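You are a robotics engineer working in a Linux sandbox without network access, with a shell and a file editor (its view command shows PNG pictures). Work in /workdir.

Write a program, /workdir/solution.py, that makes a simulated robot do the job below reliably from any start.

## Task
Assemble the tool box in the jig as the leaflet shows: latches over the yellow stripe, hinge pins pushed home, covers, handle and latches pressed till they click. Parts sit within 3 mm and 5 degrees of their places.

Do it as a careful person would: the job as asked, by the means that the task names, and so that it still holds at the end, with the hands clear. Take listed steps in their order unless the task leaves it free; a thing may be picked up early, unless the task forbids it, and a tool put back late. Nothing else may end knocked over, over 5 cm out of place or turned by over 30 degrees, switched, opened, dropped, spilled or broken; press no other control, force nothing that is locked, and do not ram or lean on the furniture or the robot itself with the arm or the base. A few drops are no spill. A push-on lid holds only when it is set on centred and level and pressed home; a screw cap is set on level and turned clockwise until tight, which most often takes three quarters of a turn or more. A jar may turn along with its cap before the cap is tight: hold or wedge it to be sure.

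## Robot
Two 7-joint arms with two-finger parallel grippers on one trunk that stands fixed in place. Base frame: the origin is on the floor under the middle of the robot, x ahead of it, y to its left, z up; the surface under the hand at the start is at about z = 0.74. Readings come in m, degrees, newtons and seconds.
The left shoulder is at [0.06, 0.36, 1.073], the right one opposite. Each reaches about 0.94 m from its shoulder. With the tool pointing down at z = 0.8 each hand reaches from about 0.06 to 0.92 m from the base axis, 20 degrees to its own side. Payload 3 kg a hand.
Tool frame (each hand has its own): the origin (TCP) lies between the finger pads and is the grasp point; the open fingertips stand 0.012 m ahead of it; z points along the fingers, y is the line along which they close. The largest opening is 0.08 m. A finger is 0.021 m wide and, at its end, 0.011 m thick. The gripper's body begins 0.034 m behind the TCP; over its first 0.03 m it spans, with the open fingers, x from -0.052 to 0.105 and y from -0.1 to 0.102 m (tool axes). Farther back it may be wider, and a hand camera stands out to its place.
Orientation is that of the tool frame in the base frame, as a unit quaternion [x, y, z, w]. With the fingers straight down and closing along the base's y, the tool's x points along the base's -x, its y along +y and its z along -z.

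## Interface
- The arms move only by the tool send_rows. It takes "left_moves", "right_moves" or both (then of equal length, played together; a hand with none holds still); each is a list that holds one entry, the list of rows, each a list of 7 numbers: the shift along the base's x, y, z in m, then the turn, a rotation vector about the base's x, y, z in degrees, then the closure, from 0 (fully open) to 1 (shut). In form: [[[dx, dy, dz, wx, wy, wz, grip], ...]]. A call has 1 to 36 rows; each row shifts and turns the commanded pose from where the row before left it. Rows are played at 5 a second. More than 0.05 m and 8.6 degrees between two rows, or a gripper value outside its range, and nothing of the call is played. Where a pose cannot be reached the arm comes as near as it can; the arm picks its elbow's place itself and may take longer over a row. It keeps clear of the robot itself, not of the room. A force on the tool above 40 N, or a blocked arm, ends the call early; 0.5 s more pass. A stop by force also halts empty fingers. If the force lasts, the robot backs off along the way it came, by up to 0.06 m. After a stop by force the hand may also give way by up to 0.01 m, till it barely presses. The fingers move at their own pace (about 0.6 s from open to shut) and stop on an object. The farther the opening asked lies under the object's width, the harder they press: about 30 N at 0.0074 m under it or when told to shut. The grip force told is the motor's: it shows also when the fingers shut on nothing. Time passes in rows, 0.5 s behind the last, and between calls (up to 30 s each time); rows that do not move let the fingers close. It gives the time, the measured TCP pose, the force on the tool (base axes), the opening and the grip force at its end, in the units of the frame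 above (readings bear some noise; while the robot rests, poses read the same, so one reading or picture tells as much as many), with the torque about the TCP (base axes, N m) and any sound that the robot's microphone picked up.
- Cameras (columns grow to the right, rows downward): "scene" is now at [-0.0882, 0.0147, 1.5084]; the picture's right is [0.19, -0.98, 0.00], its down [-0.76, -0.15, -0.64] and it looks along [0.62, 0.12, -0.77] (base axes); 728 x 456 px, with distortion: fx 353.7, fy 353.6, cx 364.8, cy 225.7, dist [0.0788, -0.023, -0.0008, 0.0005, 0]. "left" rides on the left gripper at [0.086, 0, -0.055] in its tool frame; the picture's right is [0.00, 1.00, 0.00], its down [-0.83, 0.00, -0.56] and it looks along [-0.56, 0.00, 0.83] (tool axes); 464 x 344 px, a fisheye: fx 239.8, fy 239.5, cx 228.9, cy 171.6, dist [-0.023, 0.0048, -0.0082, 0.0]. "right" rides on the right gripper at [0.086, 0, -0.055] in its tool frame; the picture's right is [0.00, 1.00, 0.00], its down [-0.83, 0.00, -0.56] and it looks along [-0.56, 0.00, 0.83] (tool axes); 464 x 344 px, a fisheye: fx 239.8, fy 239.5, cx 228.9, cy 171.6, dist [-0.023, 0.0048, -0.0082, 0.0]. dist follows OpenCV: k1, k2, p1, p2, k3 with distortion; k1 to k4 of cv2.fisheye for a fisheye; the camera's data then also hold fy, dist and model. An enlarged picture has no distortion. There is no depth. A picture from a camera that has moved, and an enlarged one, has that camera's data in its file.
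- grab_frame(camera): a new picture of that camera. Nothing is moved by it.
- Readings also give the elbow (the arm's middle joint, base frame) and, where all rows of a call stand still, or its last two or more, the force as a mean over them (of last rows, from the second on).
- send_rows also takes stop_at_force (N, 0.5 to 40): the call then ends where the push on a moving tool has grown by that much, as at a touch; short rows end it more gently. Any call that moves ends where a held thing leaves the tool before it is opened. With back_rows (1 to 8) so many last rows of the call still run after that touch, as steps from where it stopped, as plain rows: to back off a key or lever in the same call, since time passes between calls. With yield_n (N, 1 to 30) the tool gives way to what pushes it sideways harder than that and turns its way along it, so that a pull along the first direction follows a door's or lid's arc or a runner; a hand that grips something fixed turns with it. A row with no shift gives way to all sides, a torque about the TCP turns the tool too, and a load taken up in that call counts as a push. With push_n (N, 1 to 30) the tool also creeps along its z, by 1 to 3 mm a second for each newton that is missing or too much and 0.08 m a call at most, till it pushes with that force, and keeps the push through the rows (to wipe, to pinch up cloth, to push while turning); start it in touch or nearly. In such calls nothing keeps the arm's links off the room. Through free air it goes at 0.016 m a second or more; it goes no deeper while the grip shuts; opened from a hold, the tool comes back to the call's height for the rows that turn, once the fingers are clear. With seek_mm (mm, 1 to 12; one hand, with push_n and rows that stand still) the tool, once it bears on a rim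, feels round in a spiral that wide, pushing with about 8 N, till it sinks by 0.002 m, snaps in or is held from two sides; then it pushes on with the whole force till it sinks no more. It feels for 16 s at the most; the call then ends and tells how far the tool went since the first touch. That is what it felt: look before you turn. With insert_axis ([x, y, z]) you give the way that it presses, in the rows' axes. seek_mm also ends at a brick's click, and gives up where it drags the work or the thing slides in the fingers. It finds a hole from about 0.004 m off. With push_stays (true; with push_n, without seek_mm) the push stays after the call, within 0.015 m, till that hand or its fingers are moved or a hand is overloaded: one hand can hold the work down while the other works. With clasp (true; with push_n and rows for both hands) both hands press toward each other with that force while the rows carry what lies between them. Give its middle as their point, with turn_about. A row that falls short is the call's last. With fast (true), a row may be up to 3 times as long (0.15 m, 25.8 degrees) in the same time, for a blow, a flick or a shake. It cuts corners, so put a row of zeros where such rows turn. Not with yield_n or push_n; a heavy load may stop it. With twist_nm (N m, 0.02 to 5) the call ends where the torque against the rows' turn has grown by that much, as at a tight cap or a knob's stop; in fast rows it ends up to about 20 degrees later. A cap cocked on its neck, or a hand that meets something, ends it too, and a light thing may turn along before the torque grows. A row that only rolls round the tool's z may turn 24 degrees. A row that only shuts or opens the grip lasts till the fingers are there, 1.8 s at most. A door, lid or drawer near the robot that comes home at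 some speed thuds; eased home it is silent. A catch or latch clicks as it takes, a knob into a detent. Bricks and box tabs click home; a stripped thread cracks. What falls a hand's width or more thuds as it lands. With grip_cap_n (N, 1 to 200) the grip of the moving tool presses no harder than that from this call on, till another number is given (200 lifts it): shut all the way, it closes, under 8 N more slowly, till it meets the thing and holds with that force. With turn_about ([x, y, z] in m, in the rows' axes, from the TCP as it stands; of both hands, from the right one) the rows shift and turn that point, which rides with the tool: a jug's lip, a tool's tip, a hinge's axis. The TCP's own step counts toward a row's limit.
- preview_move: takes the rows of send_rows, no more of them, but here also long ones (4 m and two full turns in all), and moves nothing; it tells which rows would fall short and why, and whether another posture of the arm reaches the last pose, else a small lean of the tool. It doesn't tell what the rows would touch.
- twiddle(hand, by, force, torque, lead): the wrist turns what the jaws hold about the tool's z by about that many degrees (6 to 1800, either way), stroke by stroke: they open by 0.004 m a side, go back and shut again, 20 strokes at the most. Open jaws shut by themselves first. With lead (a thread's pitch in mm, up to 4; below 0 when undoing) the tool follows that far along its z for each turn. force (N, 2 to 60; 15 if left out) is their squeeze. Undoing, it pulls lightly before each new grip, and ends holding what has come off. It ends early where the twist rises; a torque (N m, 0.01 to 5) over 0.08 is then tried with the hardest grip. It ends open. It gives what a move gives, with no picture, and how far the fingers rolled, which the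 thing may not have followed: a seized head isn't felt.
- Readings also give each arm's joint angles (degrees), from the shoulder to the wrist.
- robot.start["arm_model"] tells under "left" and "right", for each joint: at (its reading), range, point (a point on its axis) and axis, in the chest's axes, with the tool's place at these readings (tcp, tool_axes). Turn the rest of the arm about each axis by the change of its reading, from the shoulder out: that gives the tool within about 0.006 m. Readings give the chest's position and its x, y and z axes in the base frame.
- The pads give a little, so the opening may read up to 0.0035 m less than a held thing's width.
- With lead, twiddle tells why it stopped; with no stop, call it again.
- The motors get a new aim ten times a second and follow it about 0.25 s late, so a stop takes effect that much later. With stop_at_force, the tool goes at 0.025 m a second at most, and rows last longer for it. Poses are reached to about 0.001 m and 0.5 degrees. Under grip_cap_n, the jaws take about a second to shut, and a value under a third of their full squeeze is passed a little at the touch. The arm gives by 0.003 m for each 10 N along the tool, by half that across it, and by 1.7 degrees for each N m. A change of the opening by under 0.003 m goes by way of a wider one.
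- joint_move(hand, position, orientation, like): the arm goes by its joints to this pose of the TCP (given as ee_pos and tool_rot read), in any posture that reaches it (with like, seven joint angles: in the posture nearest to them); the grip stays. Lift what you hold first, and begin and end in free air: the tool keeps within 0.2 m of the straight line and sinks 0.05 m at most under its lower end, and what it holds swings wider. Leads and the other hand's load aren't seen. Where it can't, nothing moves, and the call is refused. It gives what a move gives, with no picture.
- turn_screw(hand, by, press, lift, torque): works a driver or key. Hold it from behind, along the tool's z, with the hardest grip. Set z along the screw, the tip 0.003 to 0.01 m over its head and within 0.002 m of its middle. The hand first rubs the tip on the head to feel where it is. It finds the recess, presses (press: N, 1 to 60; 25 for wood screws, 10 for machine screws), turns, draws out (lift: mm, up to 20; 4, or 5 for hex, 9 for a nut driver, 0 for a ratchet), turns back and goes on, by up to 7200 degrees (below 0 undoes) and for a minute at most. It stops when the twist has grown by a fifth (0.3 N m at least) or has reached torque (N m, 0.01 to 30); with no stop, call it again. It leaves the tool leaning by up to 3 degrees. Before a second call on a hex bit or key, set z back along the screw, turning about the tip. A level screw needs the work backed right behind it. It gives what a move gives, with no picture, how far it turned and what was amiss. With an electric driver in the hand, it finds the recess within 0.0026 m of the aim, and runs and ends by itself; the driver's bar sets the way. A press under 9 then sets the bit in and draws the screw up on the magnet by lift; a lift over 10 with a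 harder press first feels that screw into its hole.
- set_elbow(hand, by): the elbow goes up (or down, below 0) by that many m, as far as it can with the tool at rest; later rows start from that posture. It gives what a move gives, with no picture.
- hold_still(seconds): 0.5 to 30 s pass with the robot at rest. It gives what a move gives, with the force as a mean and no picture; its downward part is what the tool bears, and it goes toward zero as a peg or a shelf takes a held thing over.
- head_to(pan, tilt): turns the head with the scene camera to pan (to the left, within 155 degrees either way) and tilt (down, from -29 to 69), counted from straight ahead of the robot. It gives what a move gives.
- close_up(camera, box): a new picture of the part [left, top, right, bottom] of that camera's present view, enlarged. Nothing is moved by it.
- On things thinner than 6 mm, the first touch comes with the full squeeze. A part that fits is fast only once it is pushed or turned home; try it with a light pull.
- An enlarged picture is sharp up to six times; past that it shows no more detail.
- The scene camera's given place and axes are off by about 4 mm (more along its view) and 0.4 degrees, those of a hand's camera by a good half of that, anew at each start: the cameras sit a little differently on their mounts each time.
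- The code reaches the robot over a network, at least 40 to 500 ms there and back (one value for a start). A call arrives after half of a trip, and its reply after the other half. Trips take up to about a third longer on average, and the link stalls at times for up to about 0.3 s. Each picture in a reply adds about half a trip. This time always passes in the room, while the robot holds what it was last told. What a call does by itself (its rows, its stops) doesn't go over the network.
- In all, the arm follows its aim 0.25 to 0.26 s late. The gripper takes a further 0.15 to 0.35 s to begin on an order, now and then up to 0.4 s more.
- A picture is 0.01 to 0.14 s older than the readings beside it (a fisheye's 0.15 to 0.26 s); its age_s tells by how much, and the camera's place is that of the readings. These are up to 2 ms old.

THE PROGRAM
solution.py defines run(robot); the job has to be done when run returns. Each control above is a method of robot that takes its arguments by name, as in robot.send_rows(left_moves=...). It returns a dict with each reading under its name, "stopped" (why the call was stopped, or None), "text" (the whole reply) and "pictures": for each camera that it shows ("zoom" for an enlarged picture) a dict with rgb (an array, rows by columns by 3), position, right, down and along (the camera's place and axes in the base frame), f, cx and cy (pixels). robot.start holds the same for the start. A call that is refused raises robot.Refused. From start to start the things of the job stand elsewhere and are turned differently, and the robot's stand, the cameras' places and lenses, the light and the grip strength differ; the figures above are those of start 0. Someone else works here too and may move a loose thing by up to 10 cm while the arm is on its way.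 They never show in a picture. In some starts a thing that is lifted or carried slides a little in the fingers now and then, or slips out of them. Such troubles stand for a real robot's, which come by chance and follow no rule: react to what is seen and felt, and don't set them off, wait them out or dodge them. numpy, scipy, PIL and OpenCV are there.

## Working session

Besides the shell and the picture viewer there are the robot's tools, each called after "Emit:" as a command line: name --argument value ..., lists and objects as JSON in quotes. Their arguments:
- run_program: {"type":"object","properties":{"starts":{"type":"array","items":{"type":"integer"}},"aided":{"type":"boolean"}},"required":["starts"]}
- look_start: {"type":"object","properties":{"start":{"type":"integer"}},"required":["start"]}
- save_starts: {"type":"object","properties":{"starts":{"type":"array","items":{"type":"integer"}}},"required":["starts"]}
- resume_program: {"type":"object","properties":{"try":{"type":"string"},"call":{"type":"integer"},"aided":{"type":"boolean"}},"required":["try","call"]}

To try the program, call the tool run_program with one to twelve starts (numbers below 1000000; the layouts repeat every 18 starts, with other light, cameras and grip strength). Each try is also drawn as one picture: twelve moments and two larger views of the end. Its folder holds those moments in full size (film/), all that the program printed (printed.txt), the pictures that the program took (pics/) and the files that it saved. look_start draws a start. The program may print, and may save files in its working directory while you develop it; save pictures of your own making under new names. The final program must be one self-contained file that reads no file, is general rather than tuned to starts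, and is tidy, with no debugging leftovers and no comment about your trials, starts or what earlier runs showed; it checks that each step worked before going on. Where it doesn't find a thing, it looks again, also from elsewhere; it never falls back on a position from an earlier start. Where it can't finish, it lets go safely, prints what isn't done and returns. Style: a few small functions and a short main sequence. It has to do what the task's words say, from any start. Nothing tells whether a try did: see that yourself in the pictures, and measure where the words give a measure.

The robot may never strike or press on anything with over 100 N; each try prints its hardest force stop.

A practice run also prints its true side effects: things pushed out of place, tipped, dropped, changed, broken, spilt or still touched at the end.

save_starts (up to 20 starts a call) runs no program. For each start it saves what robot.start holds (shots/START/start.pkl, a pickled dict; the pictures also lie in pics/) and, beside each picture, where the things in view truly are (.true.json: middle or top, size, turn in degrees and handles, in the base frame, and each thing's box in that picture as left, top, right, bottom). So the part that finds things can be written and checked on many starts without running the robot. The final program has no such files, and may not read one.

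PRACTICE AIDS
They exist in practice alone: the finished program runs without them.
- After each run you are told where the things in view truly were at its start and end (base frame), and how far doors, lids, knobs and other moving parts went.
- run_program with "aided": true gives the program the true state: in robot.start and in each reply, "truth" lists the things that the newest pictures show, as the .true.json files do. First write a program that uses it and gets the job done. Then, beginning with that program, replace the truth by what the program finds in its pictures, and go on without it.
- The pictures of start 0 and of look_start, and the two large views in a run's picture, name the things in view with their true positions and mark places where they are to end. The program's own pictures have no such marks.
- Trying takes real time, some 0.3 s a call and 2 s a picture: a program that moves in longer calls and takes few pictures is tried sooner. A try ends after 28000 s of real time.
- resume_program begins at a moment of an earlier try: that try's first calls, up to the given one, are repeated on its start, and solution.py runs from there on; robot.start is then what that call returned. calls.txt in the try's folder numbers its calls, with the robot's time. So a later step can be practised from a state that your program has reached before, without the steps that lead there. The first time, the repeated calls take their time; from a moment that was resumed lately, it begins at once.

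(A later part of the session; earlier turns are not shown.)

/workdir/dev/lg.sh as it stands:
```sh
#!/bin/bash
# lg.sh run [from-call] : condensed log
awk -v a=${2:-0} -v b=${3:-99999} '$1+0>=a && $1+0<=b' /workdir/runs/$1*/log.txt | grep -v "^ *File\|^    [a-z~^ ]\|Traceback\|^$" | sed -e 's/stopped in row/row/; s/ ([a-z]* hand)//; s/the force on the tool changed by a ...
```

```bash
cd /workdir; f(){ W=165 bash dev/lg.sh "$@" | grep -v "fit BODY\|fit LID" | awk '!/fit/ || !seen[$1 $4]++'; }; cp -r runs/023_start1 /tmp/r1; ln -sfn /workdir/runs/023_start1 runs/a1; ln -sfn /workdir/runs/023_start2 runs/a2; f a1 150 275 | head -60
```

```text
151 235.0 fit DIVIDER pic 151 d [-0.3 0.1 0.2 0.1 -0.1 0] q 0.90 0.00 mid [765 142.5 784.2] yaw 90.3
151 235.0 off [-0.1 -0.4 0.2]
151 235.0 === assemble divider [43 0 4] real 471
155 243.4 fit LATCH pic 155 d [0.2 0.3 -0 -0 -0.1 -0.3] q 0.80 0.72 mid [642.4 336.2 746.8] yaw 88.2
155 243.4 fit DIVIDER pic 155 d [-0.1 -0.3 -0 0 -0 0.1] q 0.83 0.64 mid [588.4 286.9 772] yaw -89.9
155 243.4 pick DIVIDER@[588 287 772] Hold(left c0.2 w3 at [591 287 797] spin 0 lean [-0 12] post [7 29 0 120 2 42 5])
158 248.7 closed 2.0 of 3 F [-0.4 -0.4 0.9]
159 249.9 insert Hold(left c0.6 w3 at [762 57 809] spin -179 lean [0 -12] post [23 53 0 79 -8 36 -149]) BODY@[769 100 797] [43 0 4 0 0 0]
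165 258.9 fit DIVIDER pic 165 d [1.2 0.1 0.8 -0 -1.1 0.1] q 0.80 0.64 mid [765.1 56.6 859] yaw 90.3
167 264.9 ! left row 19: TOUCH [] at [760.9 56.8 814.9] F [0.1, 0.3, 0.1] w 2.0
169 268.7 fit DIVIDER pic 169 d [-0.1 0 0.3 -0 -0.2 0] q 0.86 0.64 mid [763.4 57.1 859] yaw 90.2
172 276.1 ! left row 19: TOUCH [] at [762.4 57.3 814.8] F [0.4, 0.0, 0.0] w 2.0
174 280.0 fit DIVIDER pic 174 d [-0.1 0 0.2 0 -0.3 -0] q 0.86 0.64 mid [764.6 58.2 860.3] yaw 90.1
177 287.6 ! left row 19: TOUCH [] at [762.4 56 814.7] F [-0.3, 0.9, 1.1] w 2.0
179 291.4 fit DIVIDER pic 179 d [-0.1 0 0.2 0.1 -0.3 -0] q 0.88 0.64 mid [765.2 55.9 859.7] yaw 90.2
183 297.7 ! left row 9: TOUCH [] at [762.7 57.4 856.1] F [0.3, 0.0, -0.3] w 2.0
185 299.9 fit DIVIDER pic 185 d [-0.3 0 -0 0 -0.4 0] q 0.89 0.64 mid [764 57.6 860.6] yaw 89.7
187 307.1 ! left row 19: TOUCH [] at [763.4 55.7 814.7] F [-0.1, 0.0, 0.0] w 2.0
189 311.0 fit DIVIDER pic 189 d [0.2 0 0.3 0.1 -0.3 -0.1] q 0.85 0.64 mid [764.6 55.6 859.9] yaw 90.4
193 319.6 ! left row 19: TOUCH [] at [760.8 57.3 814.6] F [-0.2, -0.4, 0.6] w 2.0
195 323.5 fit DIVIDER pic 195 d [0.9 -0.1 0.7 -0.2 -1 0.1] q 0.85 0.55 mid [766.2 57.2 858.2] yaw 90.1
198 329.1 ! left row 10: TOUCH [] at [761.4 54.2 856.6] F [-0.7, -0.2, 1.4] w 2.0
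200 331.3 fit DIVIDER pic 200 d [-0.7 0 -0 -0 0.6 0] q 0.82 0.55 mid [764.6 56.1 861.3] yaw 90.0
202 338.3 ! left row 19: TOUCH [] at [760.8 57.8 814.4] F [-0.9, -2.9, 0.1] w 2.0
204 342.2 fit DIVIDER pic 204 d [-0.1 -0 0.1 -0 -0.5 0] q 0.82 0.55 mid [764.8 56.6 859.3] yaw 90.0
206 345.9 ! left row 4: TOUCH [] at [764.7 56.1 877] F [-1.4, -0.2, 0.0] w 2.0
208 347.2 fit DIVIDER pic 208 d [-0.6 0.1 -0.2 0 3.5 -0] q 0.88 0.64 mid [766.1 56.4 859.7] yaw 90.0
211 351.7 ! left row 4: TOUCH [] at [760.1 57.7 878.5] F [0.0, 0.3, -0.1] w 2.0
212 352.6 TROUBLE the divider does not go in
213 353.8 set_down Hold(left c0.8 w3 at [774 347 805] spin 29 lean [0 -0] post [1 48 0 85 0 45 31])
217 364.1 fit DIVIDER pic 217 d [-0.4 0 0.6 0.2 -1.6 -0.1] q 0.88 0.64 mid [776.7 346.9 809.9] yaw -60.3
218 366.6 ! left row 8: TOUCH [] at [772.8 346.1 810] F [0.5, -0.5, 1.4] w 2.0
218 366.6 let go [-250.9 15.7 3 11.9 3.4 29.5] F [0.5 -0.5 1.4]
228 375.0 search DIVIDER@[776 349 780] 
228 375.0 study [779.3 345.6 760] 163.70437657040998 300
240 390.2 study [764.9 341.1 768.8] 92.40875314081993 223.70437657040998
252 403.8 examined divider [244, 248, 252] [764.9 341.1 768.8] (array([768.9, 342.9, 768]), [0.0, 0.0, -1.0], 119) real 77
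252 403.8 === assemble divider [43 0 4] real 788
256 440.9 fit LATCH pic 256 d [0 0 -0 -0 -0 0] q 0.00 0.00 mid [642.4 336.2 746.8] yaw 88.2
256 440.9 fit DIVIDER pic 256 d [0.9 -1.2 -0.2 -0 0.1 -0.2] q 0.54 0.64 mid [769.8 341.6 767.8] yaw 119.3
256 440.9 pick DIVIDER@[770 342 768] Hold(left c1.5 w3 at [768 340 793] spin 29 lean [6 -10] post [1 45 0 95 -12 28 42])
259 446.1 closed 1.9 of 3 F [-0.3 -0.1 0.7]
260 447.3 insert Hold(left c0.6 w3 at [762 57 809] spin 0 lean [0 -12] post [23 53 0 79 -8 36 30]) BODY@[769 100 797] [43 0 4 0 0 0]
265 452.2 fit DIVIDER pic 265 d [-0.5 0.1 0.1 0.1 -0.2 -0.1] q 0.91 0.64 mid [767 57.6 860.7] yaw -89.7
268 459.0 let go [43.3 -0.2 3.8 0.2 -0.2 0.2] F [0.1 -0.4 2.3]
272 462.7 fit DIVIDER pic 272 d [-0.1 -0.2 0.4 -0.2 -0 0] q 0.80 0.00 mid [764.6 56.8 784.4] yaw -89.7
272 462.7 off [0.2 -0.3 0.2]
272 462.7 === assemble yellow cup [-87 31 4] real 843
```

```bash
cd /workdir; f(){ W=150 bash dev/lg.sh "$@" | grep -v "fit BODY" | awk '!/fit/ || !seen[$1 $4]++' | cut -d' ' -f1,3-; }; f 023_start8 392 456; echo; f 023_start17 458 500; echo;  f 023_start21 226 300
```

```text
395 fit COVER pic 395 d [0 0 0 0 -0 -0] q 0.00 0.00 mid [584.3 -493.5 750.5] yaw 108.6
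395 fit HANDLE pic 395 d [0 0 0 -0 0 -0] q 0.00 0.00 mid [687.9 -267.9 764.6] yaw 90.0
395 fit LID pic 395 d [-1 2.5 -0 -0.1 0.2 1.8] q 0.57 0.74 mid [788.4 -432.3 756] yaw 79.4
395 pick LID@[788 -432 756] Hold(right c6.7 w3 at [777 -357 767] spin -10 lean [2 12] post [0 61 0 65 2 65 9])
398 closed 2.8 of 2.6 F [-1.8 0.4 2.3]
399 insert Hold(right c4.3 w3 at [792 -73 843] spin -179 lean [-0 -12] post [21 53 0 73 -6 42 -153]) BODY@[769 -1 796] [0 0 64 0 0 0]
405 fit LID pic 405 d [-1.3 0.1 0.1 0.3 -1.7 0.4] q 0.73 0.67 mid [766.3 -1.6 864] yaw -90.3
407 ! right row 6: TOUCH [] at [795.6 -72.4 859.3] F [0.3, 0.3, 0.1] w 2.8
409 fit LID pic 409 d [-0.1 -0 0 0.1 0.1 0.1] q 0.76 0.66 mid [768.2 -0.8 863.6] yaw -90.2
411 ! right row 6: TOUCH [] at [794.8 -73.4 859.2] F [-0.5, -0.1, -1.5] w 2.8
413 fit LID pic 413 d [-0 0.1 0 0 0 0] q 0.76 0.73 mid [766.9 -1.8 864.2] yaw -90.1
415 ! right row 6: TOUCH [] at [794.4 -73.7 859.4] F [-0.5, 0.1, 1.1] w 2.8
417 fit LID pic 417 d [0.1 0 -0.2 0.2 0.2 0.1] q 0.78 0.68 mid [768.1 -1.9 865.1] yaw -90.0
420 ! right row 6: TOUCH [] at [795 -71.4 859.4] F [-0.5, -0.7, 0.7] w 2.8
422 fit LID pic 422 d [0.1 -0 -0 -0.1 -0 -0.1] q 0.72 0.69 mid [767.2 0.9 863.2] yaw -90.1
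424 ! right row 6: TOUCH [] at [796.5 -72.6 859.3] F [-0.9, 0.4, 0.1] w 2.8
426 fit LID pic 426 d [0.1 -0 -0.1 -0.2 0 -0.1] q 0.73 0.62 mid [767.9 -0.9 863] yaw -90.0
430 ! right row 8: TOUCH [] at [793.3 -72.3 851] F [-0.9, -1.6, 1.8] w 2.9
432 fit LID pic 432 d [-0.2 -0 0.3 -0 0.4 0] q 0.74 0.67 mid [766.5 -0.2 861.1] yaw -90.2
437 ! right row 6: TOUCH [] at [795.1 -74.4 859.1] F [0.0, -0.5, 0.2] w 2.8
439 fit LID pic 439 d [-0 0 0 0.2 0.1 0.1] q 0.73 0.68 mid [767.8 0.7 864.7] yaw -90.2
441 ! right row 6: TOUCH [] at [795.7 -69.4 859.3] F [1.3, 0.2, -0.2] w 2.8
443 fit LID pic 443 d [0 0 -0.1 0.1 0.3 0.1] q 0.78 0.70 mid [768.4 -0.5 863.8] yaw -90.2
445 ! right row 6: TOUCH [] at [796.3 -71.9 859.5] F [-0.3, 0.2, 1.0] w 2.8
447 fit LID pic 447 d [0.1 -0.1 -0.1 -0.1 0.2 -0] q 0.76 0.70 mid [767.3 0.6 863.8] yaw -90.1
450 let go [0.1 -1.9 66.1 -0.6 0.5 -0.1] F [1.6 1.4 3.9]
454 fit LID pic 454 d [0.4 0.3 -2.8 0.5 -0.5 0.3] q 0.91 0.75 mid [766 -0.8 831.2] yaw -89.8
454 off [0.4 -2.1 0.4]
454 === assemble pin [-125 74.2 80.8] real 1425

461 fit HANDLE pic 461 d [0.9 -0.2 0.1 -0.1 -0 -0.3] q 0.62 0.33 mid [429.8 -203.7 764.6] yaw 121.7
461 pick HANDLE@[430 -204 765] Hold(left c4.3 w22 at [407 -166 785] spin -58 lean [-0 -0] post [56 38 0 107 0 33 -1])
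464 closed 21.4 of 22 F [0 -0.3 -0.3]
465 insert Hold(left c4.0 w22 at [665 -6 872] spin -90 lean [0 -0] post [31 41 0 88 0 50 -58]) LID@[668 -50 832] [0 0 10 0 0 0]
470 fit HANDLE pic 470 d [-0.7 0.7 -0.4 0.6 0.5 -1.2] q 0.80 0.33 mid [666.4 -51.1 876.1] yaw 91.0
470 fit LID pic 470 d [0.3 0.8 0 0 0 -0.1] q 0.12 0.38 mid [668.4 -50.7 832.4] yaw -90.1
472 ! left row 6: TOUCH [] at [665.6 -5.9 879.8] F [-0.1, 0.0, 0.9] w 21.4
474 fit HANDLE pic 474 d [-0 0.1 0.2 0.1 -0.4 -0.2] q 0.80 0.39 mid [665 -50.9 874.6] yaw 90.3
474 fit LID pic 474 d [-0.3 0.5 -0 0 -0 -0] q 0.00 0.64 mid [668 -50.1 832.4] yaw -90.1
476 ! left row 6: TOUCH [] at [665.3 -5 879.2] F [-0.5, 1.5, 0.0] w 21.4
478 fit HANDLE pic 478 d [-0.3 0 -0.1 0.1 -2.6 0] q 0.80 0.39 mid [665.1 -51.6 877] yaw 89.9
478 fit LID pic 478 d [-0.2 -0 -0 -0 -0 -0] q 0.00 0.63 mid [667.5 -50.2 832.4] yaw -90.1
480 ! left row 6: TOUCH [] at [665 -6.1 879.7] F [0.0, -0.1, -0.2] w 21.4
482 fit HANDLE pic 482 d [0.2 -0 -0.1 0.1 -0.7 0] q 0.75 0.39 mid [664.6 -50.6 875.7] yaw 89.8
482 fit LID pic 482 d [-0.3 0.1 -0 0 -0 -0] q 0.00 0.72 mid [667.6 -50.1 832.4] yaw -90.1
484 ! left row 6: TOUCH [] at [664.8 -4.7 879.7] F [-0.1, 0.2, -0.8] w 21.4
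486 fit HANDLE pic 486 d [-0.2 0.2 0.2 0.2 -2.8 -0.4] q 0.74 0.33 mid [665.1 -51 877.7] yaw 90.4
486 fit LID pic 486 d [-0.3 0.2 -0 -0 0 -0] q 0.00 0.52 mid [667.7 -50.1 832.4] yaw -90.1
489 ! left row 6: TOUCH [] at [665.5 -4.5 876.1] F [0.0, 1.0, -0.8] w 21.4
489 let go [-0.5 1.3 79.5 -0.2 0.3 180] F [0 1 -0.8]
491 push_home HANDLE@[666 -50 856] [665 -50 827 0 0 -90] 25
498 ! left row 9: TOUCH ['heard: snap'] at [666.1 -50.9 888.2] F [0.1, 0.8, 0.9] w 0.2

229 fit yellow pic 229 d [0.5 -0.3 0.1 -0.2 -0.1 -3.3] q 0.85 0.91 mid [498.5 263.2 769.2] yaw 15.9
229 fit DIVIDER pic 229 d [-0.9 -0.4 -0.1 0 0 -0.1] q 0.94 0.55 mid [538.2 186.7 771.9] yaw -90.1
229 pick DIVIDER@[538 187 772] Hold(right c0.2 w3 at [538 187 795] spin 0 lean [0 0] post [48 52 0 80 0 47 48])
232 closed 2.0 of 3 F [0 0.2 0.3]
233 insert Hold(right c0.2 w3 at [715 -43 807] spin 0 lean [-0 -0] post [25 50 0 80 0 48 26]) BODY@[719 -0 796] [43 0 4 0 0 0]
238 fit DIVIDER pic 238 d [1.3 -0 0.3 -0.1 -0.6 0] q 0.89 0.64 mid [713.3 -42.8 860.4] yaw -90.3
240 ! right row 19: TOUCH [] at [716.3 -42.2 810.1] F [-0.1, -1.1, 0.1] w 2.0
240 let go [42 1 6.9 0.3 0.1 -0.1] F [-0.1 -1.1 0.1]
246 fit DIVIDER pic 246 d [-4.2 -0.6 -0.1 0 0 0.1] q 0.88 0.00 mid [711.5 -42.8 786.8] yaw -90.1
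246 pick DIVIDER@[711 -43 787] Hold(right c0.1 w3 at [711 -43 810] spin 0 lean [0 -0] post [25 50 0 82 0 47 26])
249 closed 2.1 of 3 F [-0.5 -0.1 0.1]
250 insert Hold(right c0.2 w3 at [714 -43 807] spin 0 lean [-0 -0] post [25 50 0 80 0 48 26]) BODY@[719 -0 796] [43 0 4 0 0 0]
255 fit DIVIDER pic 255 d [-3.3 -0.1 -0.7 -0.1 -0.9 0.1] q 0.79 0.55 mid [718.5 -41.9 861] yaw -90.3
257 ! right row 19: TOUCH [] at [712.1 -43.5 810.3] F [0.7, -0.5, 1.4] w 2.1
259 fit DIVIDER pic 259 d [-0 0 0.2 0 0.1 -0] q 0.82 0.64 mid [714.3 -43.7 859.5] yaw -90.3
261 ! right row 19: TOUCH [] at [712.2 -42.9 810.1] F [-3.2, -1.9, 1.1] w 2.1
263 fit DIVIDER pic 263 d [-0.1 0 0.3 0 0.1 -0] q 0.82 0.55 mid [714.9 -42.2 860.4] yaw -90.3
265 ! right row 6: TOUCH [] at [722.2 -43.8 864.4] F [-2.8, -0.1, 1.2] w 2.1
267 fit DIVIDER pic 267 d [0 0.2 -0.1 0.1 0 0.2] q 0.73 0.56 mid [714.7 -43.4 859.5] yaw -90.4
269 ! right row 19: TOUCH [] at [712 -42 810.1] F [-1.2, -0.7, 1.3] w 2.1
269 let go [42.2 1 7.1 0.4 -0.2 -0.1] F [-1.2 -0.7 1.3]
275 fit DIVIDER pic 275 d [-4.7 -0.1 -0.1 0 0 0.1] q 0.88 0.00 mid [711 -42.4 787] yaw -90.1
275 pick DIVIDER@[711 -42 787] Hold(right c0.1 w3 at [711 -42 810] spin 0 lean [-0 -0] post [26 49 0 82 0 47 26])
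278 closed 1.9 of 3 F [0.7 0.5 0.4]
279 insert Hold(right c0.2 w3 at [715 -43 807] spin 0 lean [-0 -0] post [25 51 0 80 0 48 26]) BODY@[719 -0 797] [43 0 4 0 0 0]
284 fit DIVIDER pic 284 d [-1.4 -0.1 0.4 0 -1.8 0.1] q 0.90 0.36 mid [717 -43.3 859.8] yaw -90.2
286 ! right row 8: TOUCH [] at [713.7 -42.1 858.1] F [0.1, 0.1, -0.4] w 1.7
288 fit DIVIDER pic 288 d [-1.1 -0.1 0.5 -0 1.5 0.1] q 0.88 0.64 mid [715.5 -43.4 859.2] yaw -90.5
290 ! right row 18: TOUCH [] at [712.5 -42.9 816] F [0.3, 0.0, 0.9] w 1.7
292 fit DIVIDER pic 292 d [-0.3 0 0.6 -0 0.2 0] q 0.88 0.64 mid [715.3 -42.7 859.5] yaw -90.4
294 ! right row 19: TOUCH [] at [712.1 -43.7 815.8] F [-0.4, 0.6, 0.5] w 1.7
296 fit DIVIDER pic 296 d [-0.3 -0 0.7 -0 0.1 0] q 0.92 0.64 mid [716.2 -42.4 858.7] yaw -90.4
299 ! right row 9: TOUCH [] at [712.6 -42.2 855.4] F [-1.2, -1.0, -1.2] w 1.7
```

```bash
cd /workdir; f(){ W=150 bash dev/lg.sh "$@" | awk '!/fit/ || seen[$1 $4]++<2' | cut -d' ' -f1,3-; }; f a2 135 225 | head -42; echo; f a2 380 425 | grep -v "fit [^H]"; echo; f a1 520 528| grep -v "fit [^C]"; echo; f 023_start27 505 562 | grep -v "fit [^L]"
```

```text
142 fit red pic 142 d [2 2.5 -0.1 0.1 -0 3] q 0.70 0.70 mid [498.6 275.5 769] yaw 102.9
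142 fit BODY pic 142 d [-8.6 -4.3 0.1 -0 0 -5.9] q 0.12 0.11 mid [683.8 386.6 784.6] yaw -127.9
142 fit BODY pic 142 d [-11.1 8 -0 0 -0 38.7] q 0.14 0.16 mid [681.3 399 784.5] yaw -83.3
142 TROUBLE the body is not where it was
151 search BODY@[692 391 784] 
151 study [784.5 445.6 760] 207.0962912532114 300
163 study [765.8 400.5 794.8] 179.19258250642278 267.0962912532114
175 examined body [167, 171, 175] [765.8 400.5 794.8] (array([728.1, 351.4, 783.8]), [-0.0, 0.01, 1.0], 58) real 275
175 === assemble body [0 0 0] real 799
179 fit BODY pic 179 d [2.6 2.2 -0.1 0.3 -0.1 0.4] q 0.59 0.49 mid [730.7 353.5 783.7] yaw 58.5
179 pick BODY@[731 354 784] Hold(left c0.2 w2 at [680 384 800] spin 58 lean [0 1] post [-2 35 0 110 0 34 57])
182 closed 2.8 of 2.5 F [-0.3 -0.3 0.4]
183 insert Hold(left c0.0 w2 at [679 0 812] spin -89 lean [0 -0] post [30 48 0 84 0 46 -59]) JIG@[615 -0 761] [0 0 0 0 0 0]
185 unlike left [19 0 0 127 0 53 0] [11 -1 8 128 0 52 0]
189 fit BODY pic 189 d [1.3 -0.3 -0.9 0.2 0.6 0.1] q 0.34 0.67 mid [619.5 3 826.6] yaw -90.1
189 fit BODY pic 189 d [6.6 -0.2 -5.8 -1.3 -0 0.1] q 0.20 0.66 mid [619.9 8.1 829.8] yaw -90.1
189 TROUBLE the body is not between the fingers as it was
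193 set_down Hold(left c0.8 w2 at [711 381 800] spin -89 lean [0 -0] post [-1 39 0 103 0 37 -91])
197 fit BODY pic 197 d [1.4 -0.2 -0.1 0.1 1.5 0.1] q 0.20 0.60 mid [651 384.7 814.4] yaw -89.9
197 fit BODY pic 197 d [8.5 -0.1 -5.2 -0.6 -3.3 0.1] q 0.45 0.59 mid [651.3 390.5 818.8] yaw -90.0
198 ! left row 9: TOUCH [] at [711.2 373.6 803.9] F [-0.4, -0.3, -2.9] w 2.8
198 let go [-381.3 33 -2.2 -0.1 -0.7 -0] F [-0.4 -0.3 -2.9]
208 search BODY@[651 381 785] 
208 study [631 294.4 760] 207.0962912532114 300
220 study [631.8 340.6 799.2] 179.19258250642278 267.0962912532114

384 fit HANDLE pic 384 d [-1.2 2.1 -0 0.1 0 0.2] q 0.37 0.11 mid [464.4 -49 764.5] yaw 101.6
384 fit HANDLE pic 384 d [-1.2 2 -0.1 0 0.1 0.2] q 0.43 0.06 mid [464.3 -49 764.4] yaw 101.7
384 TROUBLE the handle is not where it was
393 search HANDLE@[466 -51 764] 
393 study [477.2 -36.4 760] 160.60330864465476 300
405 study [472.1 -43.7 758.4] 86.20661728930949 220.60330864465476
417 examined handle [409, 413, 417] [472.1 -43.7 758.4] (array([464.9, -51 , 764.5]), [-0.0, -0.0, 1.0], 102) real 75
417 === assemble lid [0 0 64.3] real 1620
417 set_aside HANDLE@[465 -51 765]
421 fit HANDLE pic 421 d [0.2 -0.6 0.1 -0 -0 0] q 0.56 0.39 mid [465.1 -51.5 764.6] yaw 101.6
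421 pick HANDLE@[465 -52 765] Hold(left c5.2 w21 at [466 -54 792] spin -78 lean [12 2] post [46 34 0 111 -8 44 -24])
423 ! left row 4: TOUCH [] at [466.3 -53.8 795.1] F [0.1, -0.4, 0.5] w 33.1
423 TROUBLE the fingers met something beside the handle

523 fit COVER pic 523 d [-0.2 0.4 -0.1 -0 -0.2 -0.2] q 0.96 0.66 mid [570.6 -224.5 750.4] yaw 94.1
523 pick COVER@[571 -224 750] Hold(left c3.2 w12 at [568 -225 763] spin 4 lean [1 -12] post [50 62 0 68 -14 43 64])
527 TROUBLE the fingers did not close on the cover
527 closed 21.9 of 11.6 F [-0.2 0.4 -0.2]

505 ! left ['heard: snap'] at [715.2 100 870.6] F [0.5, -0.8, 3.3] w 21.3
505 let go [0.6 1 74.5 0.2 1 -179.8] F [0.5 -0.8 3.3]
509 off [-0.6 -0.1 -0.5]
509 === assemble latch [-75.2 -79.7 46.7] real 1262
513 fit LATCH pic 513 d [0 -0 0 -0 0 0] q 0.00 0.00 mid [474 3.4 750.7] yaw -12.0
513 fit LATCH pic 513 d [0.4 -1.7 0 -0.1 0 -0.1] q 0.92 0.94 mid [517.1 -87.6 746.9] yaw -6.2
513 pick LATCH@[517 -88 747] Hold(left c4.6 w40 at [517 -86 755] spin -96 lean [-12 1] post [44 42 0 108 25 23 -74])
515 ! left row 11: TOUCH [] at [518.5 -86.3 759.1] F [0.1, -0.2, -0.2] w 52.4
515 TROUBLE the fingers met something beside the latch
524 search LATCH@[517 -88 747] 
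524 study [511.1 -95.5 760] 148.30471250798547 300
536 study [520.6 -72.5 758.2] 61.609425015970956 208.30471250798547
548 examined latch [540, 544, 548] [520.6 -72.5 758.2] (array([516.7, -87.1, 746.8]), [0.0, 1.0, -0.0], -6) real 1
548 === assemble latch [-75.2 -79.7 46.7] real 1324
552 fit LATCH pic 552 d [0 -0 0 -0 0 0] q 0.00 0.00 mid [474 3.4 750.7] yaw -12.0
552 fit LATCH pic 552 d [0.2 -0.8 -0.3 0.1 -0 -0.2] q 0.94 0.85 mid [516.9 -87.9 746.5] yaw -6.2
552 pick LATCH@[517 -88 747] Hold(left c2.2 w40 at [517 -91 755] spin -96 lean [12 -1] post [46 46 0 96 -12 45 -39])
555 closed 39.3 of 40 F [-0.4 0.3 -0.9]
556 set_down Hold(left c0.3 w40 at [705 343 755] spin -90 lean [12 -0] post [3 45 0 101 -20 36 -69])
560 fit LATCH pic 560 d [0.4 -0.1 -0.3 -0.1 -0.5 0.2] q 0.93 0.94 mid [706.8 344.5 778.9] yaw -0.3
561 ! left row 9: TOUCH [] at [706.5 343 755.3] F [0.2, 0.1, 1.0] w 39.3
561 let go [-216.4 -9 -11.8 69.5 69 69.1] F [0.2 0.1 1]
```

```bash
cd /workdir; ls; wc -l src/*; cat src/a_geometry.py src/b_models.py
```

```text
dev
pics
runs
shots
solution.py
src
start0
tr.py
  200 src/a_geometry.py
   85 src/b_models.py
  193 src/c_fit.py
  195 src/d_motion.py
  232 src/e_find.py
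  112 src/f_kinds.py
  296 src/g_bench.py
  199 src/h_plan.py
  316 src/i_work.py
   67 src/j_main.py
 1895 total
"""Assembles the small tool box in its jig. Lengths are in mm and angles in degrees throughout.

Every part has a measured model. The head camera finds the parts by colour and outline; the hand
cameras then fit the models' edges, on the table, between the fingers and at their place in the box.
"""
from collections import namedtuple
from contextlib import suppress
from copy import copy
from functools import cached_property, lru_cache
from itertools import product

import cv2
import numpy as np
from scipy.optimize import least_squares
from scipy.spatial.transform import Rotation

# ---------------------------------------------------------------- poses (4 x 4 matrices)

X, Y, Z = np.eye(3)


def shift(x=0.0, y=0.0, z=0.0):
    pose = np.eye(4)
    pose[:3, 3] = x, y, z
    return pose


def turn(x=0.0, y=0.0, z=0.0):
    pose = np.eye(4)
    pose[:3, :3] = cv2.Rodrigues(np.radians([float(x), float(y), float(z)]))[0]
    return pose


def nudge(six):
    return shift(*six[:3]) @ turn(*six[3:])


def six_of(pose):
    return np.r_[pose[:3, 3], Rotation.from_matrix(pose[:3, :3]).as_rotvec(degrees=True)]


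def inv(pose):
    return np.linalg.inv(pose)


def place_of(pose, points):
    return np.asarray(points, float) @ pose[:3, :3].T + pose[:3, 3]


def unit(v):
    return v / (np.linalg.norm(v, axis=-1, keepdims=True) + 1e-12)


def apart(pose, other, point=(0, 0, 0)):
    """The distance between two poses at this point, and the angle between them."""
    return (np.linalg.norm(place_of(pose, point) - place_of(other, point)),
            np.linalg.norm(six_of(inv(pose) @ other)[3:]))


def yaw_of(pose):
    return np.degrees(np.arctan2(pose[1, 0], pose[0, 0]))


def wrap(angle):
    return (angle + 180) % 360 - 180


# ---------------------------------------------------------------- models


class Solid:
    """A convex outline in two axes, drawn out along the third from low to high."""

    def __init__(self, outline, axis, low, high, bevel=0.4, smooth=False, marked=True):
        outline = np.array(outline, float)
        order = np.argsort([k for k in range(3) if k != axis] + [axis])
        n = len(outline)
        self.corners = np.vstack([np.c_[outline, [end] * n] for end in sorted((low, high))])[:, order]
        along = np.roll(outline, -1, 0) - outline
        out = unit(np.c_[along[:, 1], -along[:, 0]])
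        out *= np.sign(np.sum(out * (outline - outline.mean(0)), 1))[:, None]
        self.normals = np.vstack([np.c_[out, [0] * n], [[0, 0, -1], [0, 0, 1]]])[:, order]
        self.offsets = (self.normals @ self.corners.T).max(1)
        self.edges = []
        for i in range(n if marked else 0):
            j = (i + 1) % n
            self.edges += [(i, j, i, n, bevel, False), (n + i, n + j, i, n + 1, bevel, False),
                           (j, n + j, i, j, 0 if smooth else bevel, smooth)]


DIRECTIONS = unit(np.array([v for v in product(range(-2, 3), repeat=3) if max(map(abs, v)) == 2]))


class Ball:
    """A sphere, as points on it and the planes that touch it there."""

    def __init__(self, centre, radius):
        self.corners, self.edges = centre + radius * DIRECTIONS, []
        self.normals, self.offsets = DIRECTIONS, DIRECTIONS @ centre + radius


def block(xs, ys, zs, **look):
    return Solid([(xs[0], ys[0]), (xs[1], ys[0]), (xs[1], ys[1]), (xs[0], ys[1])], 2, *zs, **look)


def rod(axis, centre, radius, low, high, **look):
    angles = np.arange(16) * np.pi / 8
    outline = np.array(centre) + radius * np.c_[np.cos(angles), np.sin(angles)]
    return Solid(outline, axis, low, high, smooth=True, **look)


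def both(half):
    return -half, half


def tray(half_x, half_y, zs, wall, taper=0.0, rim=1.0, foot=1.0):
    """A floor and four walls that lean out by the taper. Only the walls' long edges are marked."""
    def profile(half, s):
        return [(s * (half - inset), z) for inset, z in
                ((taper, zs[0]), (taper + wall, zs[0]), (wall, zs[1]), (0, zs[1]))]
    solids = [block(both(half_x - taper - wall), both(half_y - taper - wall), (zs[0], zs[0] + wall), marked=False)]
    for s, (axis, length, half) in product((-1, 1), ((0, half_x, half_y), (1, half_y, half_x))):
        solids.append(Solid(profile(half, s), axis, *both(length - wall - taper), bevel=rim))
        solids[-1].edges = [(*edge[:4], foot if k == 3 else rim, False) for k, edge in enumerate(solids[-1].edges[2::3]) if k]
    for s, t in product((-1, 1), repeat=2):
        x, y = half_x - wall - taper, half_y - wall - taper
        solids.append(Solid(np.array([(x - 1, y + wall), (x + wall, y - 1), (x, y - 1), (x - 1, y)]) * (s, t), 2, *zs,
                            marked=False))
    return solids


class Model:
    """Convex solids, with points along their edges for fitting and over their faces for clearance."""

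    def __init__(self, solids, colour=None, step=3.0, least=1):
        self.solids, self.colour = solids, colour
        self.corners = np.vstack([s.corners for s in solids])
        self.middle = (self.corners.min(0) + self.corners.max(0)) / 2
        self.radius = np.linalg.norm(self.corners - self.middle, axis=1).max()
        self.half = np.ptp(self.corners, axis=0) / 2
        self.normals = np.vstack([s.normals for s in solids])
        self.offsets = np.concatenate([s.offsets for s in solids])
        self.firsts = np.cumsum([0] + [len(s.offsets) for s in solids[:-1]])
        marks = []
        for s in solids:
            for a, b, f, g, bevel, smooth in s.edges:
                along = s.corners[b] - s.corners[a]
                count = max(least, int(np.linalg.norm(along) / step + 0.37))
                marks += [np.r_[s.corners[a] + along * (k + 0.5) / count, unit(along), s.normals[f], s.normals[g],
                                bevel, smooth] for k in range(count)]
        self.marks = np.array(marks).reshape(-1, 14)
        self.points = np.vstack([self.corners, self.marks[:, :3]])
        self.free = (self.gaps(self.marks[:, :3]) < 0.05).sum(1) < 2

    def gaps(self, points):
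        """How far each point lies outside each solid."""
        return np.maximum.reduceat(points @ self.normals.T - self.offsets, self.firsts, axis=1)

    def crossed(self, starts, ends):
        """Which of these straight lines pass through a solid."""
        above = starts @ self.normals.T - self.offsets
        rate = (ends - starts) @ self.normals.T
        at = -above / np.where(np.abs(rate) < 1e-9, 1e-9, rate)
        enter = np.maximum.reduceat(np.where(rate <= -1e-9, at, 0.0), self.firsts, axis=1)
        leave = np.minimum.reduceat(np.where(rate > -1e-9, at, 1.0), self.firsts, axis=1)
        return (np.maximum(enter, 0) < np.minimum(leave, 1)).any(1)

    def edge_points(self, eye, chosen):
        """Where the chosen marks on the bevelled edges appear from the eye, and their outward directions."""
        point, along, first, second = (self.marks[chosen, k:k + 3] for k in (0, 3, 6, 9))
        bevel, sight = self.marks[chosen, 12:13], unit(eye - point)
        out = unit(np.cross(along, sight))
        out *= np.where(np.sum(out * (first + second), 1) < 0, -1, 1)[:, None]
        facing = np.c_[np.sum(first * sight, 1), np.sum(second * sight, 1)] > 0
        outline = facing[:, 0] ^ facing[:, 1]
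        axis = point - bevel * (first + second) / (1 + np.sum(first * second, 1))[:, None]
        return axis + bevel * np.where(outline[:, None], out, unit(first + second)), out, facing.sum(1)

    def seen_from(self, eye):
        """The marks in sight, and for each whether it is a crease (0), an inner (1) or an outer outline (2)."""
        chosen = np.flatnonzero(self.free)
        _, out, faces = self.edge_points(eye, chosen)
        keep = (faces == 1) | ((faces == 2) & (self.marks[chosen, 13] == 0))
        chosen, out, faces = chosen[keep], out[keep], faces[keep]
        beside = self.marks[chosen, :3] + 0.3 * out * (faces == 1)[:, None]
        near = beside + 0.5 * unit(eye - beside)
        keep = ~self.crossed(near, eye)
        backed = self.crossed(near + 0.7 * out, near + 0.7 * out + 3 * (near - eye))
        return chosen[keep], np.where(faces == 2, 0, np.where(backed, 1, 2))[keep]


def clearance(model, pose, others, most=15.0):
    """The least gap between the model and the others, up to most."""
    for other, at in others:
        relative = inv(at) @ pose
        if np.linalg.norm(place_of(relative, model.middle) - other.middle) < model.radius + other.radius + most:
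            for solid, points in ((other, place_of(relative, model.points)), (model, place_of(inv(relative), other.points))):
                near = (np.abs(points - solid.middle) < solid.half + most).all(1)
                most = solid.gaps(points[near]).min(initial=most)
    return most


# A part's frame: x to the box's right, y to its back (the hinge), z up, the origin under its middle.
SIDES = (-1, 1)
CORNERS = list(product(SIDES, SIDES))
TABLE_Z = 740.0


def jig_blocks():
    def profile(inner, s):
        return np.array([(inner, 0), (inner + 10, 0), (inner + 10, 18), (inner + 5, 18), (inner, 13)]) * (s, 1)
    return [solid for s, t in CORNERS for solid in (Solid(profile(130.8, s), 1, t * 36, t * 58),
                                                    Solid(profile(65.85, t), 0, s * 103, s * 125))]


def body_solids():
    solids = tray(130, 65, (0, 68), 2.5, 1) + [block(both(126), both(61), (0, 4), marked=False)]
    for s in SIDES:
        solids += [block((s * x, s * (x + 10)), (65.5, 82.6), (58.5, 89)) for x in (87, 115)]
        solids += [block((s * 57, s * 93), (-65, -74.5), (49, 53), bevel=0.8)]
        solids += [block((s * 43 + k * 1.8, s * 43 + k * 4.9), (t * 62.5, t * 57.3), (4, 45)) for k, t in CORNERS]
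    return solids


def lid_solids():
    solids = tray(130, 65, (4, 32), 2.5) + [block(both(127), both(62), (0, 7.5), marked=False)]
    for s in SIDES:
        solids += [block((s * 71, s * 73.6), both(62.5), (7, 32), bevel=0.8),
                   block((s * 99, s * 113.7), (65, 82.2), (7.5, 24.5)), rod(0, (-72.8, 22.3), 2.9, s * 54.5, s * 96)]
        solids += [block((s * x, s * (x + 3.7)), (-65, -77.5), (13.5, 26.7)) for x in (50.8, 96)]
    for s, t in CORNERS:
        solids += [rod(2, (s * 100.8, t * 36.3), 2.7, 7, 17, bevel=0),
                   block((s * 45.3 + t * 10.45, s * 45.3 + t * 13), both(14.2), (7, 19.5), bevel=0.8),
                   block((s * 34.85, s * 55.75), (t * 11.5, t * 14.2), (7, 19.5), bevel=0.8)]
    return solids


PALM = Solid([(-20, -34), (20, -34), (32, -75), (32, -125), (-32, -125), (-32, -75)], 1, -103, 103)


@lru_cache(maxsize=None)
def hand_model(opening):
    """The room that a hand takes up."""
    fingers = [block(both(half), (s * opening / 2, s * (opening / 2 + thick)), zs)
               for s in SIDES for half, thick, zs in ((10.5, 11, (-4, 12)), (11.7, 21, (-34, -4)))]
    camera = Solid([(98, -46), (114, -69), (90, -86), (28, -110), (28, -92), (74, -62)], 1, -18, 18)
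    back = Solid([(-20, -40), (-52, -40), (-64, -54), (-64, -90), (-20, -90)], 1, -22, 22)
    bulges = [Ball((0, s * 51, -76.3), 53) for s in SIDES]
    return Model([*fingers, *bulges, PALM, camera, back, rod(2, (0, 0), 55, -290, -125)], step=5)


@lru_cache(maxsize=None)
def hand_as_seen(opening):
    """What a hand hides from the cameras."""
    finger = [[(0, 12), (11, 12), (12.5, -6), (0, -6)], [(6, -6), (12.5, -6), (26, -34), (26, -40), (6, -40)]]
    return Model([PALM] + [Solid((np.array(piece) + (opening / 2, 0)) * (s, 1), 0, -10.5, 10.5)
                           for s in SIDES for piece in finger], step=50)


JIG = Model(jig_blocks(), "red")
PLATE = Model([block(both(154.3), both(87.5), (-12, 0))], step=6)
STRIPE = Model([block(both(100), (-87, -72), (-1, 0.2))], "yellow")
BODY = Model(body_solids(), "dark", 4)
LID = Model(lid_solids(), "lime")
DIVIDER = Model([block(both(1.5), both(61.3), (0, 56), bevel=0.2)], "orange", 6, 7)
CUPS = {colour: Model(tray(38.2, 30.2, (0, 50.4), 2, 3) + [
    Solid([(-25, 2), (25, 2), (28, 50.4), (11.5, 58.3), (-11.5, 58.3), (-28, 50.4)], 0, -1.25, 1.25)], colour)
    for colour in ("yellow", "red")}
HOLDER = Model([block(both(11), both(46), (0, 14), bevel=0.1)], "blue")
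COVER = Model([block(both(29.5), both(64.5), (5, 7.8), bevel=1), block(both(25), both(60), (0, 5)),
               block(both(5.8), both(25.5), (7.8, 21), bevel=1.2)], "green")
HANDLE = Model([block(both(54.5), both(10.6), (34.6, 49), bevel=2.5)]
               + [block((s * 35, s * 55), both(11), (0, 34.6), bevel=1.2) for s in SIDES], "dark")
# The pin's origin is under its head and its shaft runs along x; the latch's is the top of its front face.
PIN = Model([rod(0, (0, 0), 5.5, -12, 0, bevel=1), rod(0, (0, 0), 2.1, 0, 40, bevel=1)], "red", 2)
PIN_HEAD = Model(PIN.solids[:1], "red", 2)
LATCH = Model([block(both(20), ys, zs, bevel=0.6) for ys, zs in (
    ((0, 3.7), (-59.8, 0)), ((3.7, 13.6), (-21.5, -17)), ((10.2, 13.6), (-29.7, -21.5)))], "red", 2)
PIN_BLOCK = Model([block(both(35), both(16), (0, 37))], "dark")
PIN_HEADS = Model([rod(1, (s * 22, 25.8), 5.5, -31, -19, bevel=1) for s in SIDES], "red", 2)
RACK = Model([block(both(31), both(30), (0, 4))]
             + [block((s * 22 + t * 1.8, s * 22 + t * 6), both(30), (4, 18)) for s, t in CORNERS], "dark")
RAIL = Model([block(both(64.6), both(17), (0, 5), bevel=0.6), block(both(62.5), both(2.5), (5, 45), bevel=0.6)])
LEAFLET = Model([Solid([(0, 0), (148.5, 257), (152, 255), (4, 0)], 0, -210, 210)], "pale", 12)
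FINISHED_BOX = Model([block(both(139), (-82, 83), (0, 100)), block(both(55), both(11), (100, 122))], step=6)
```

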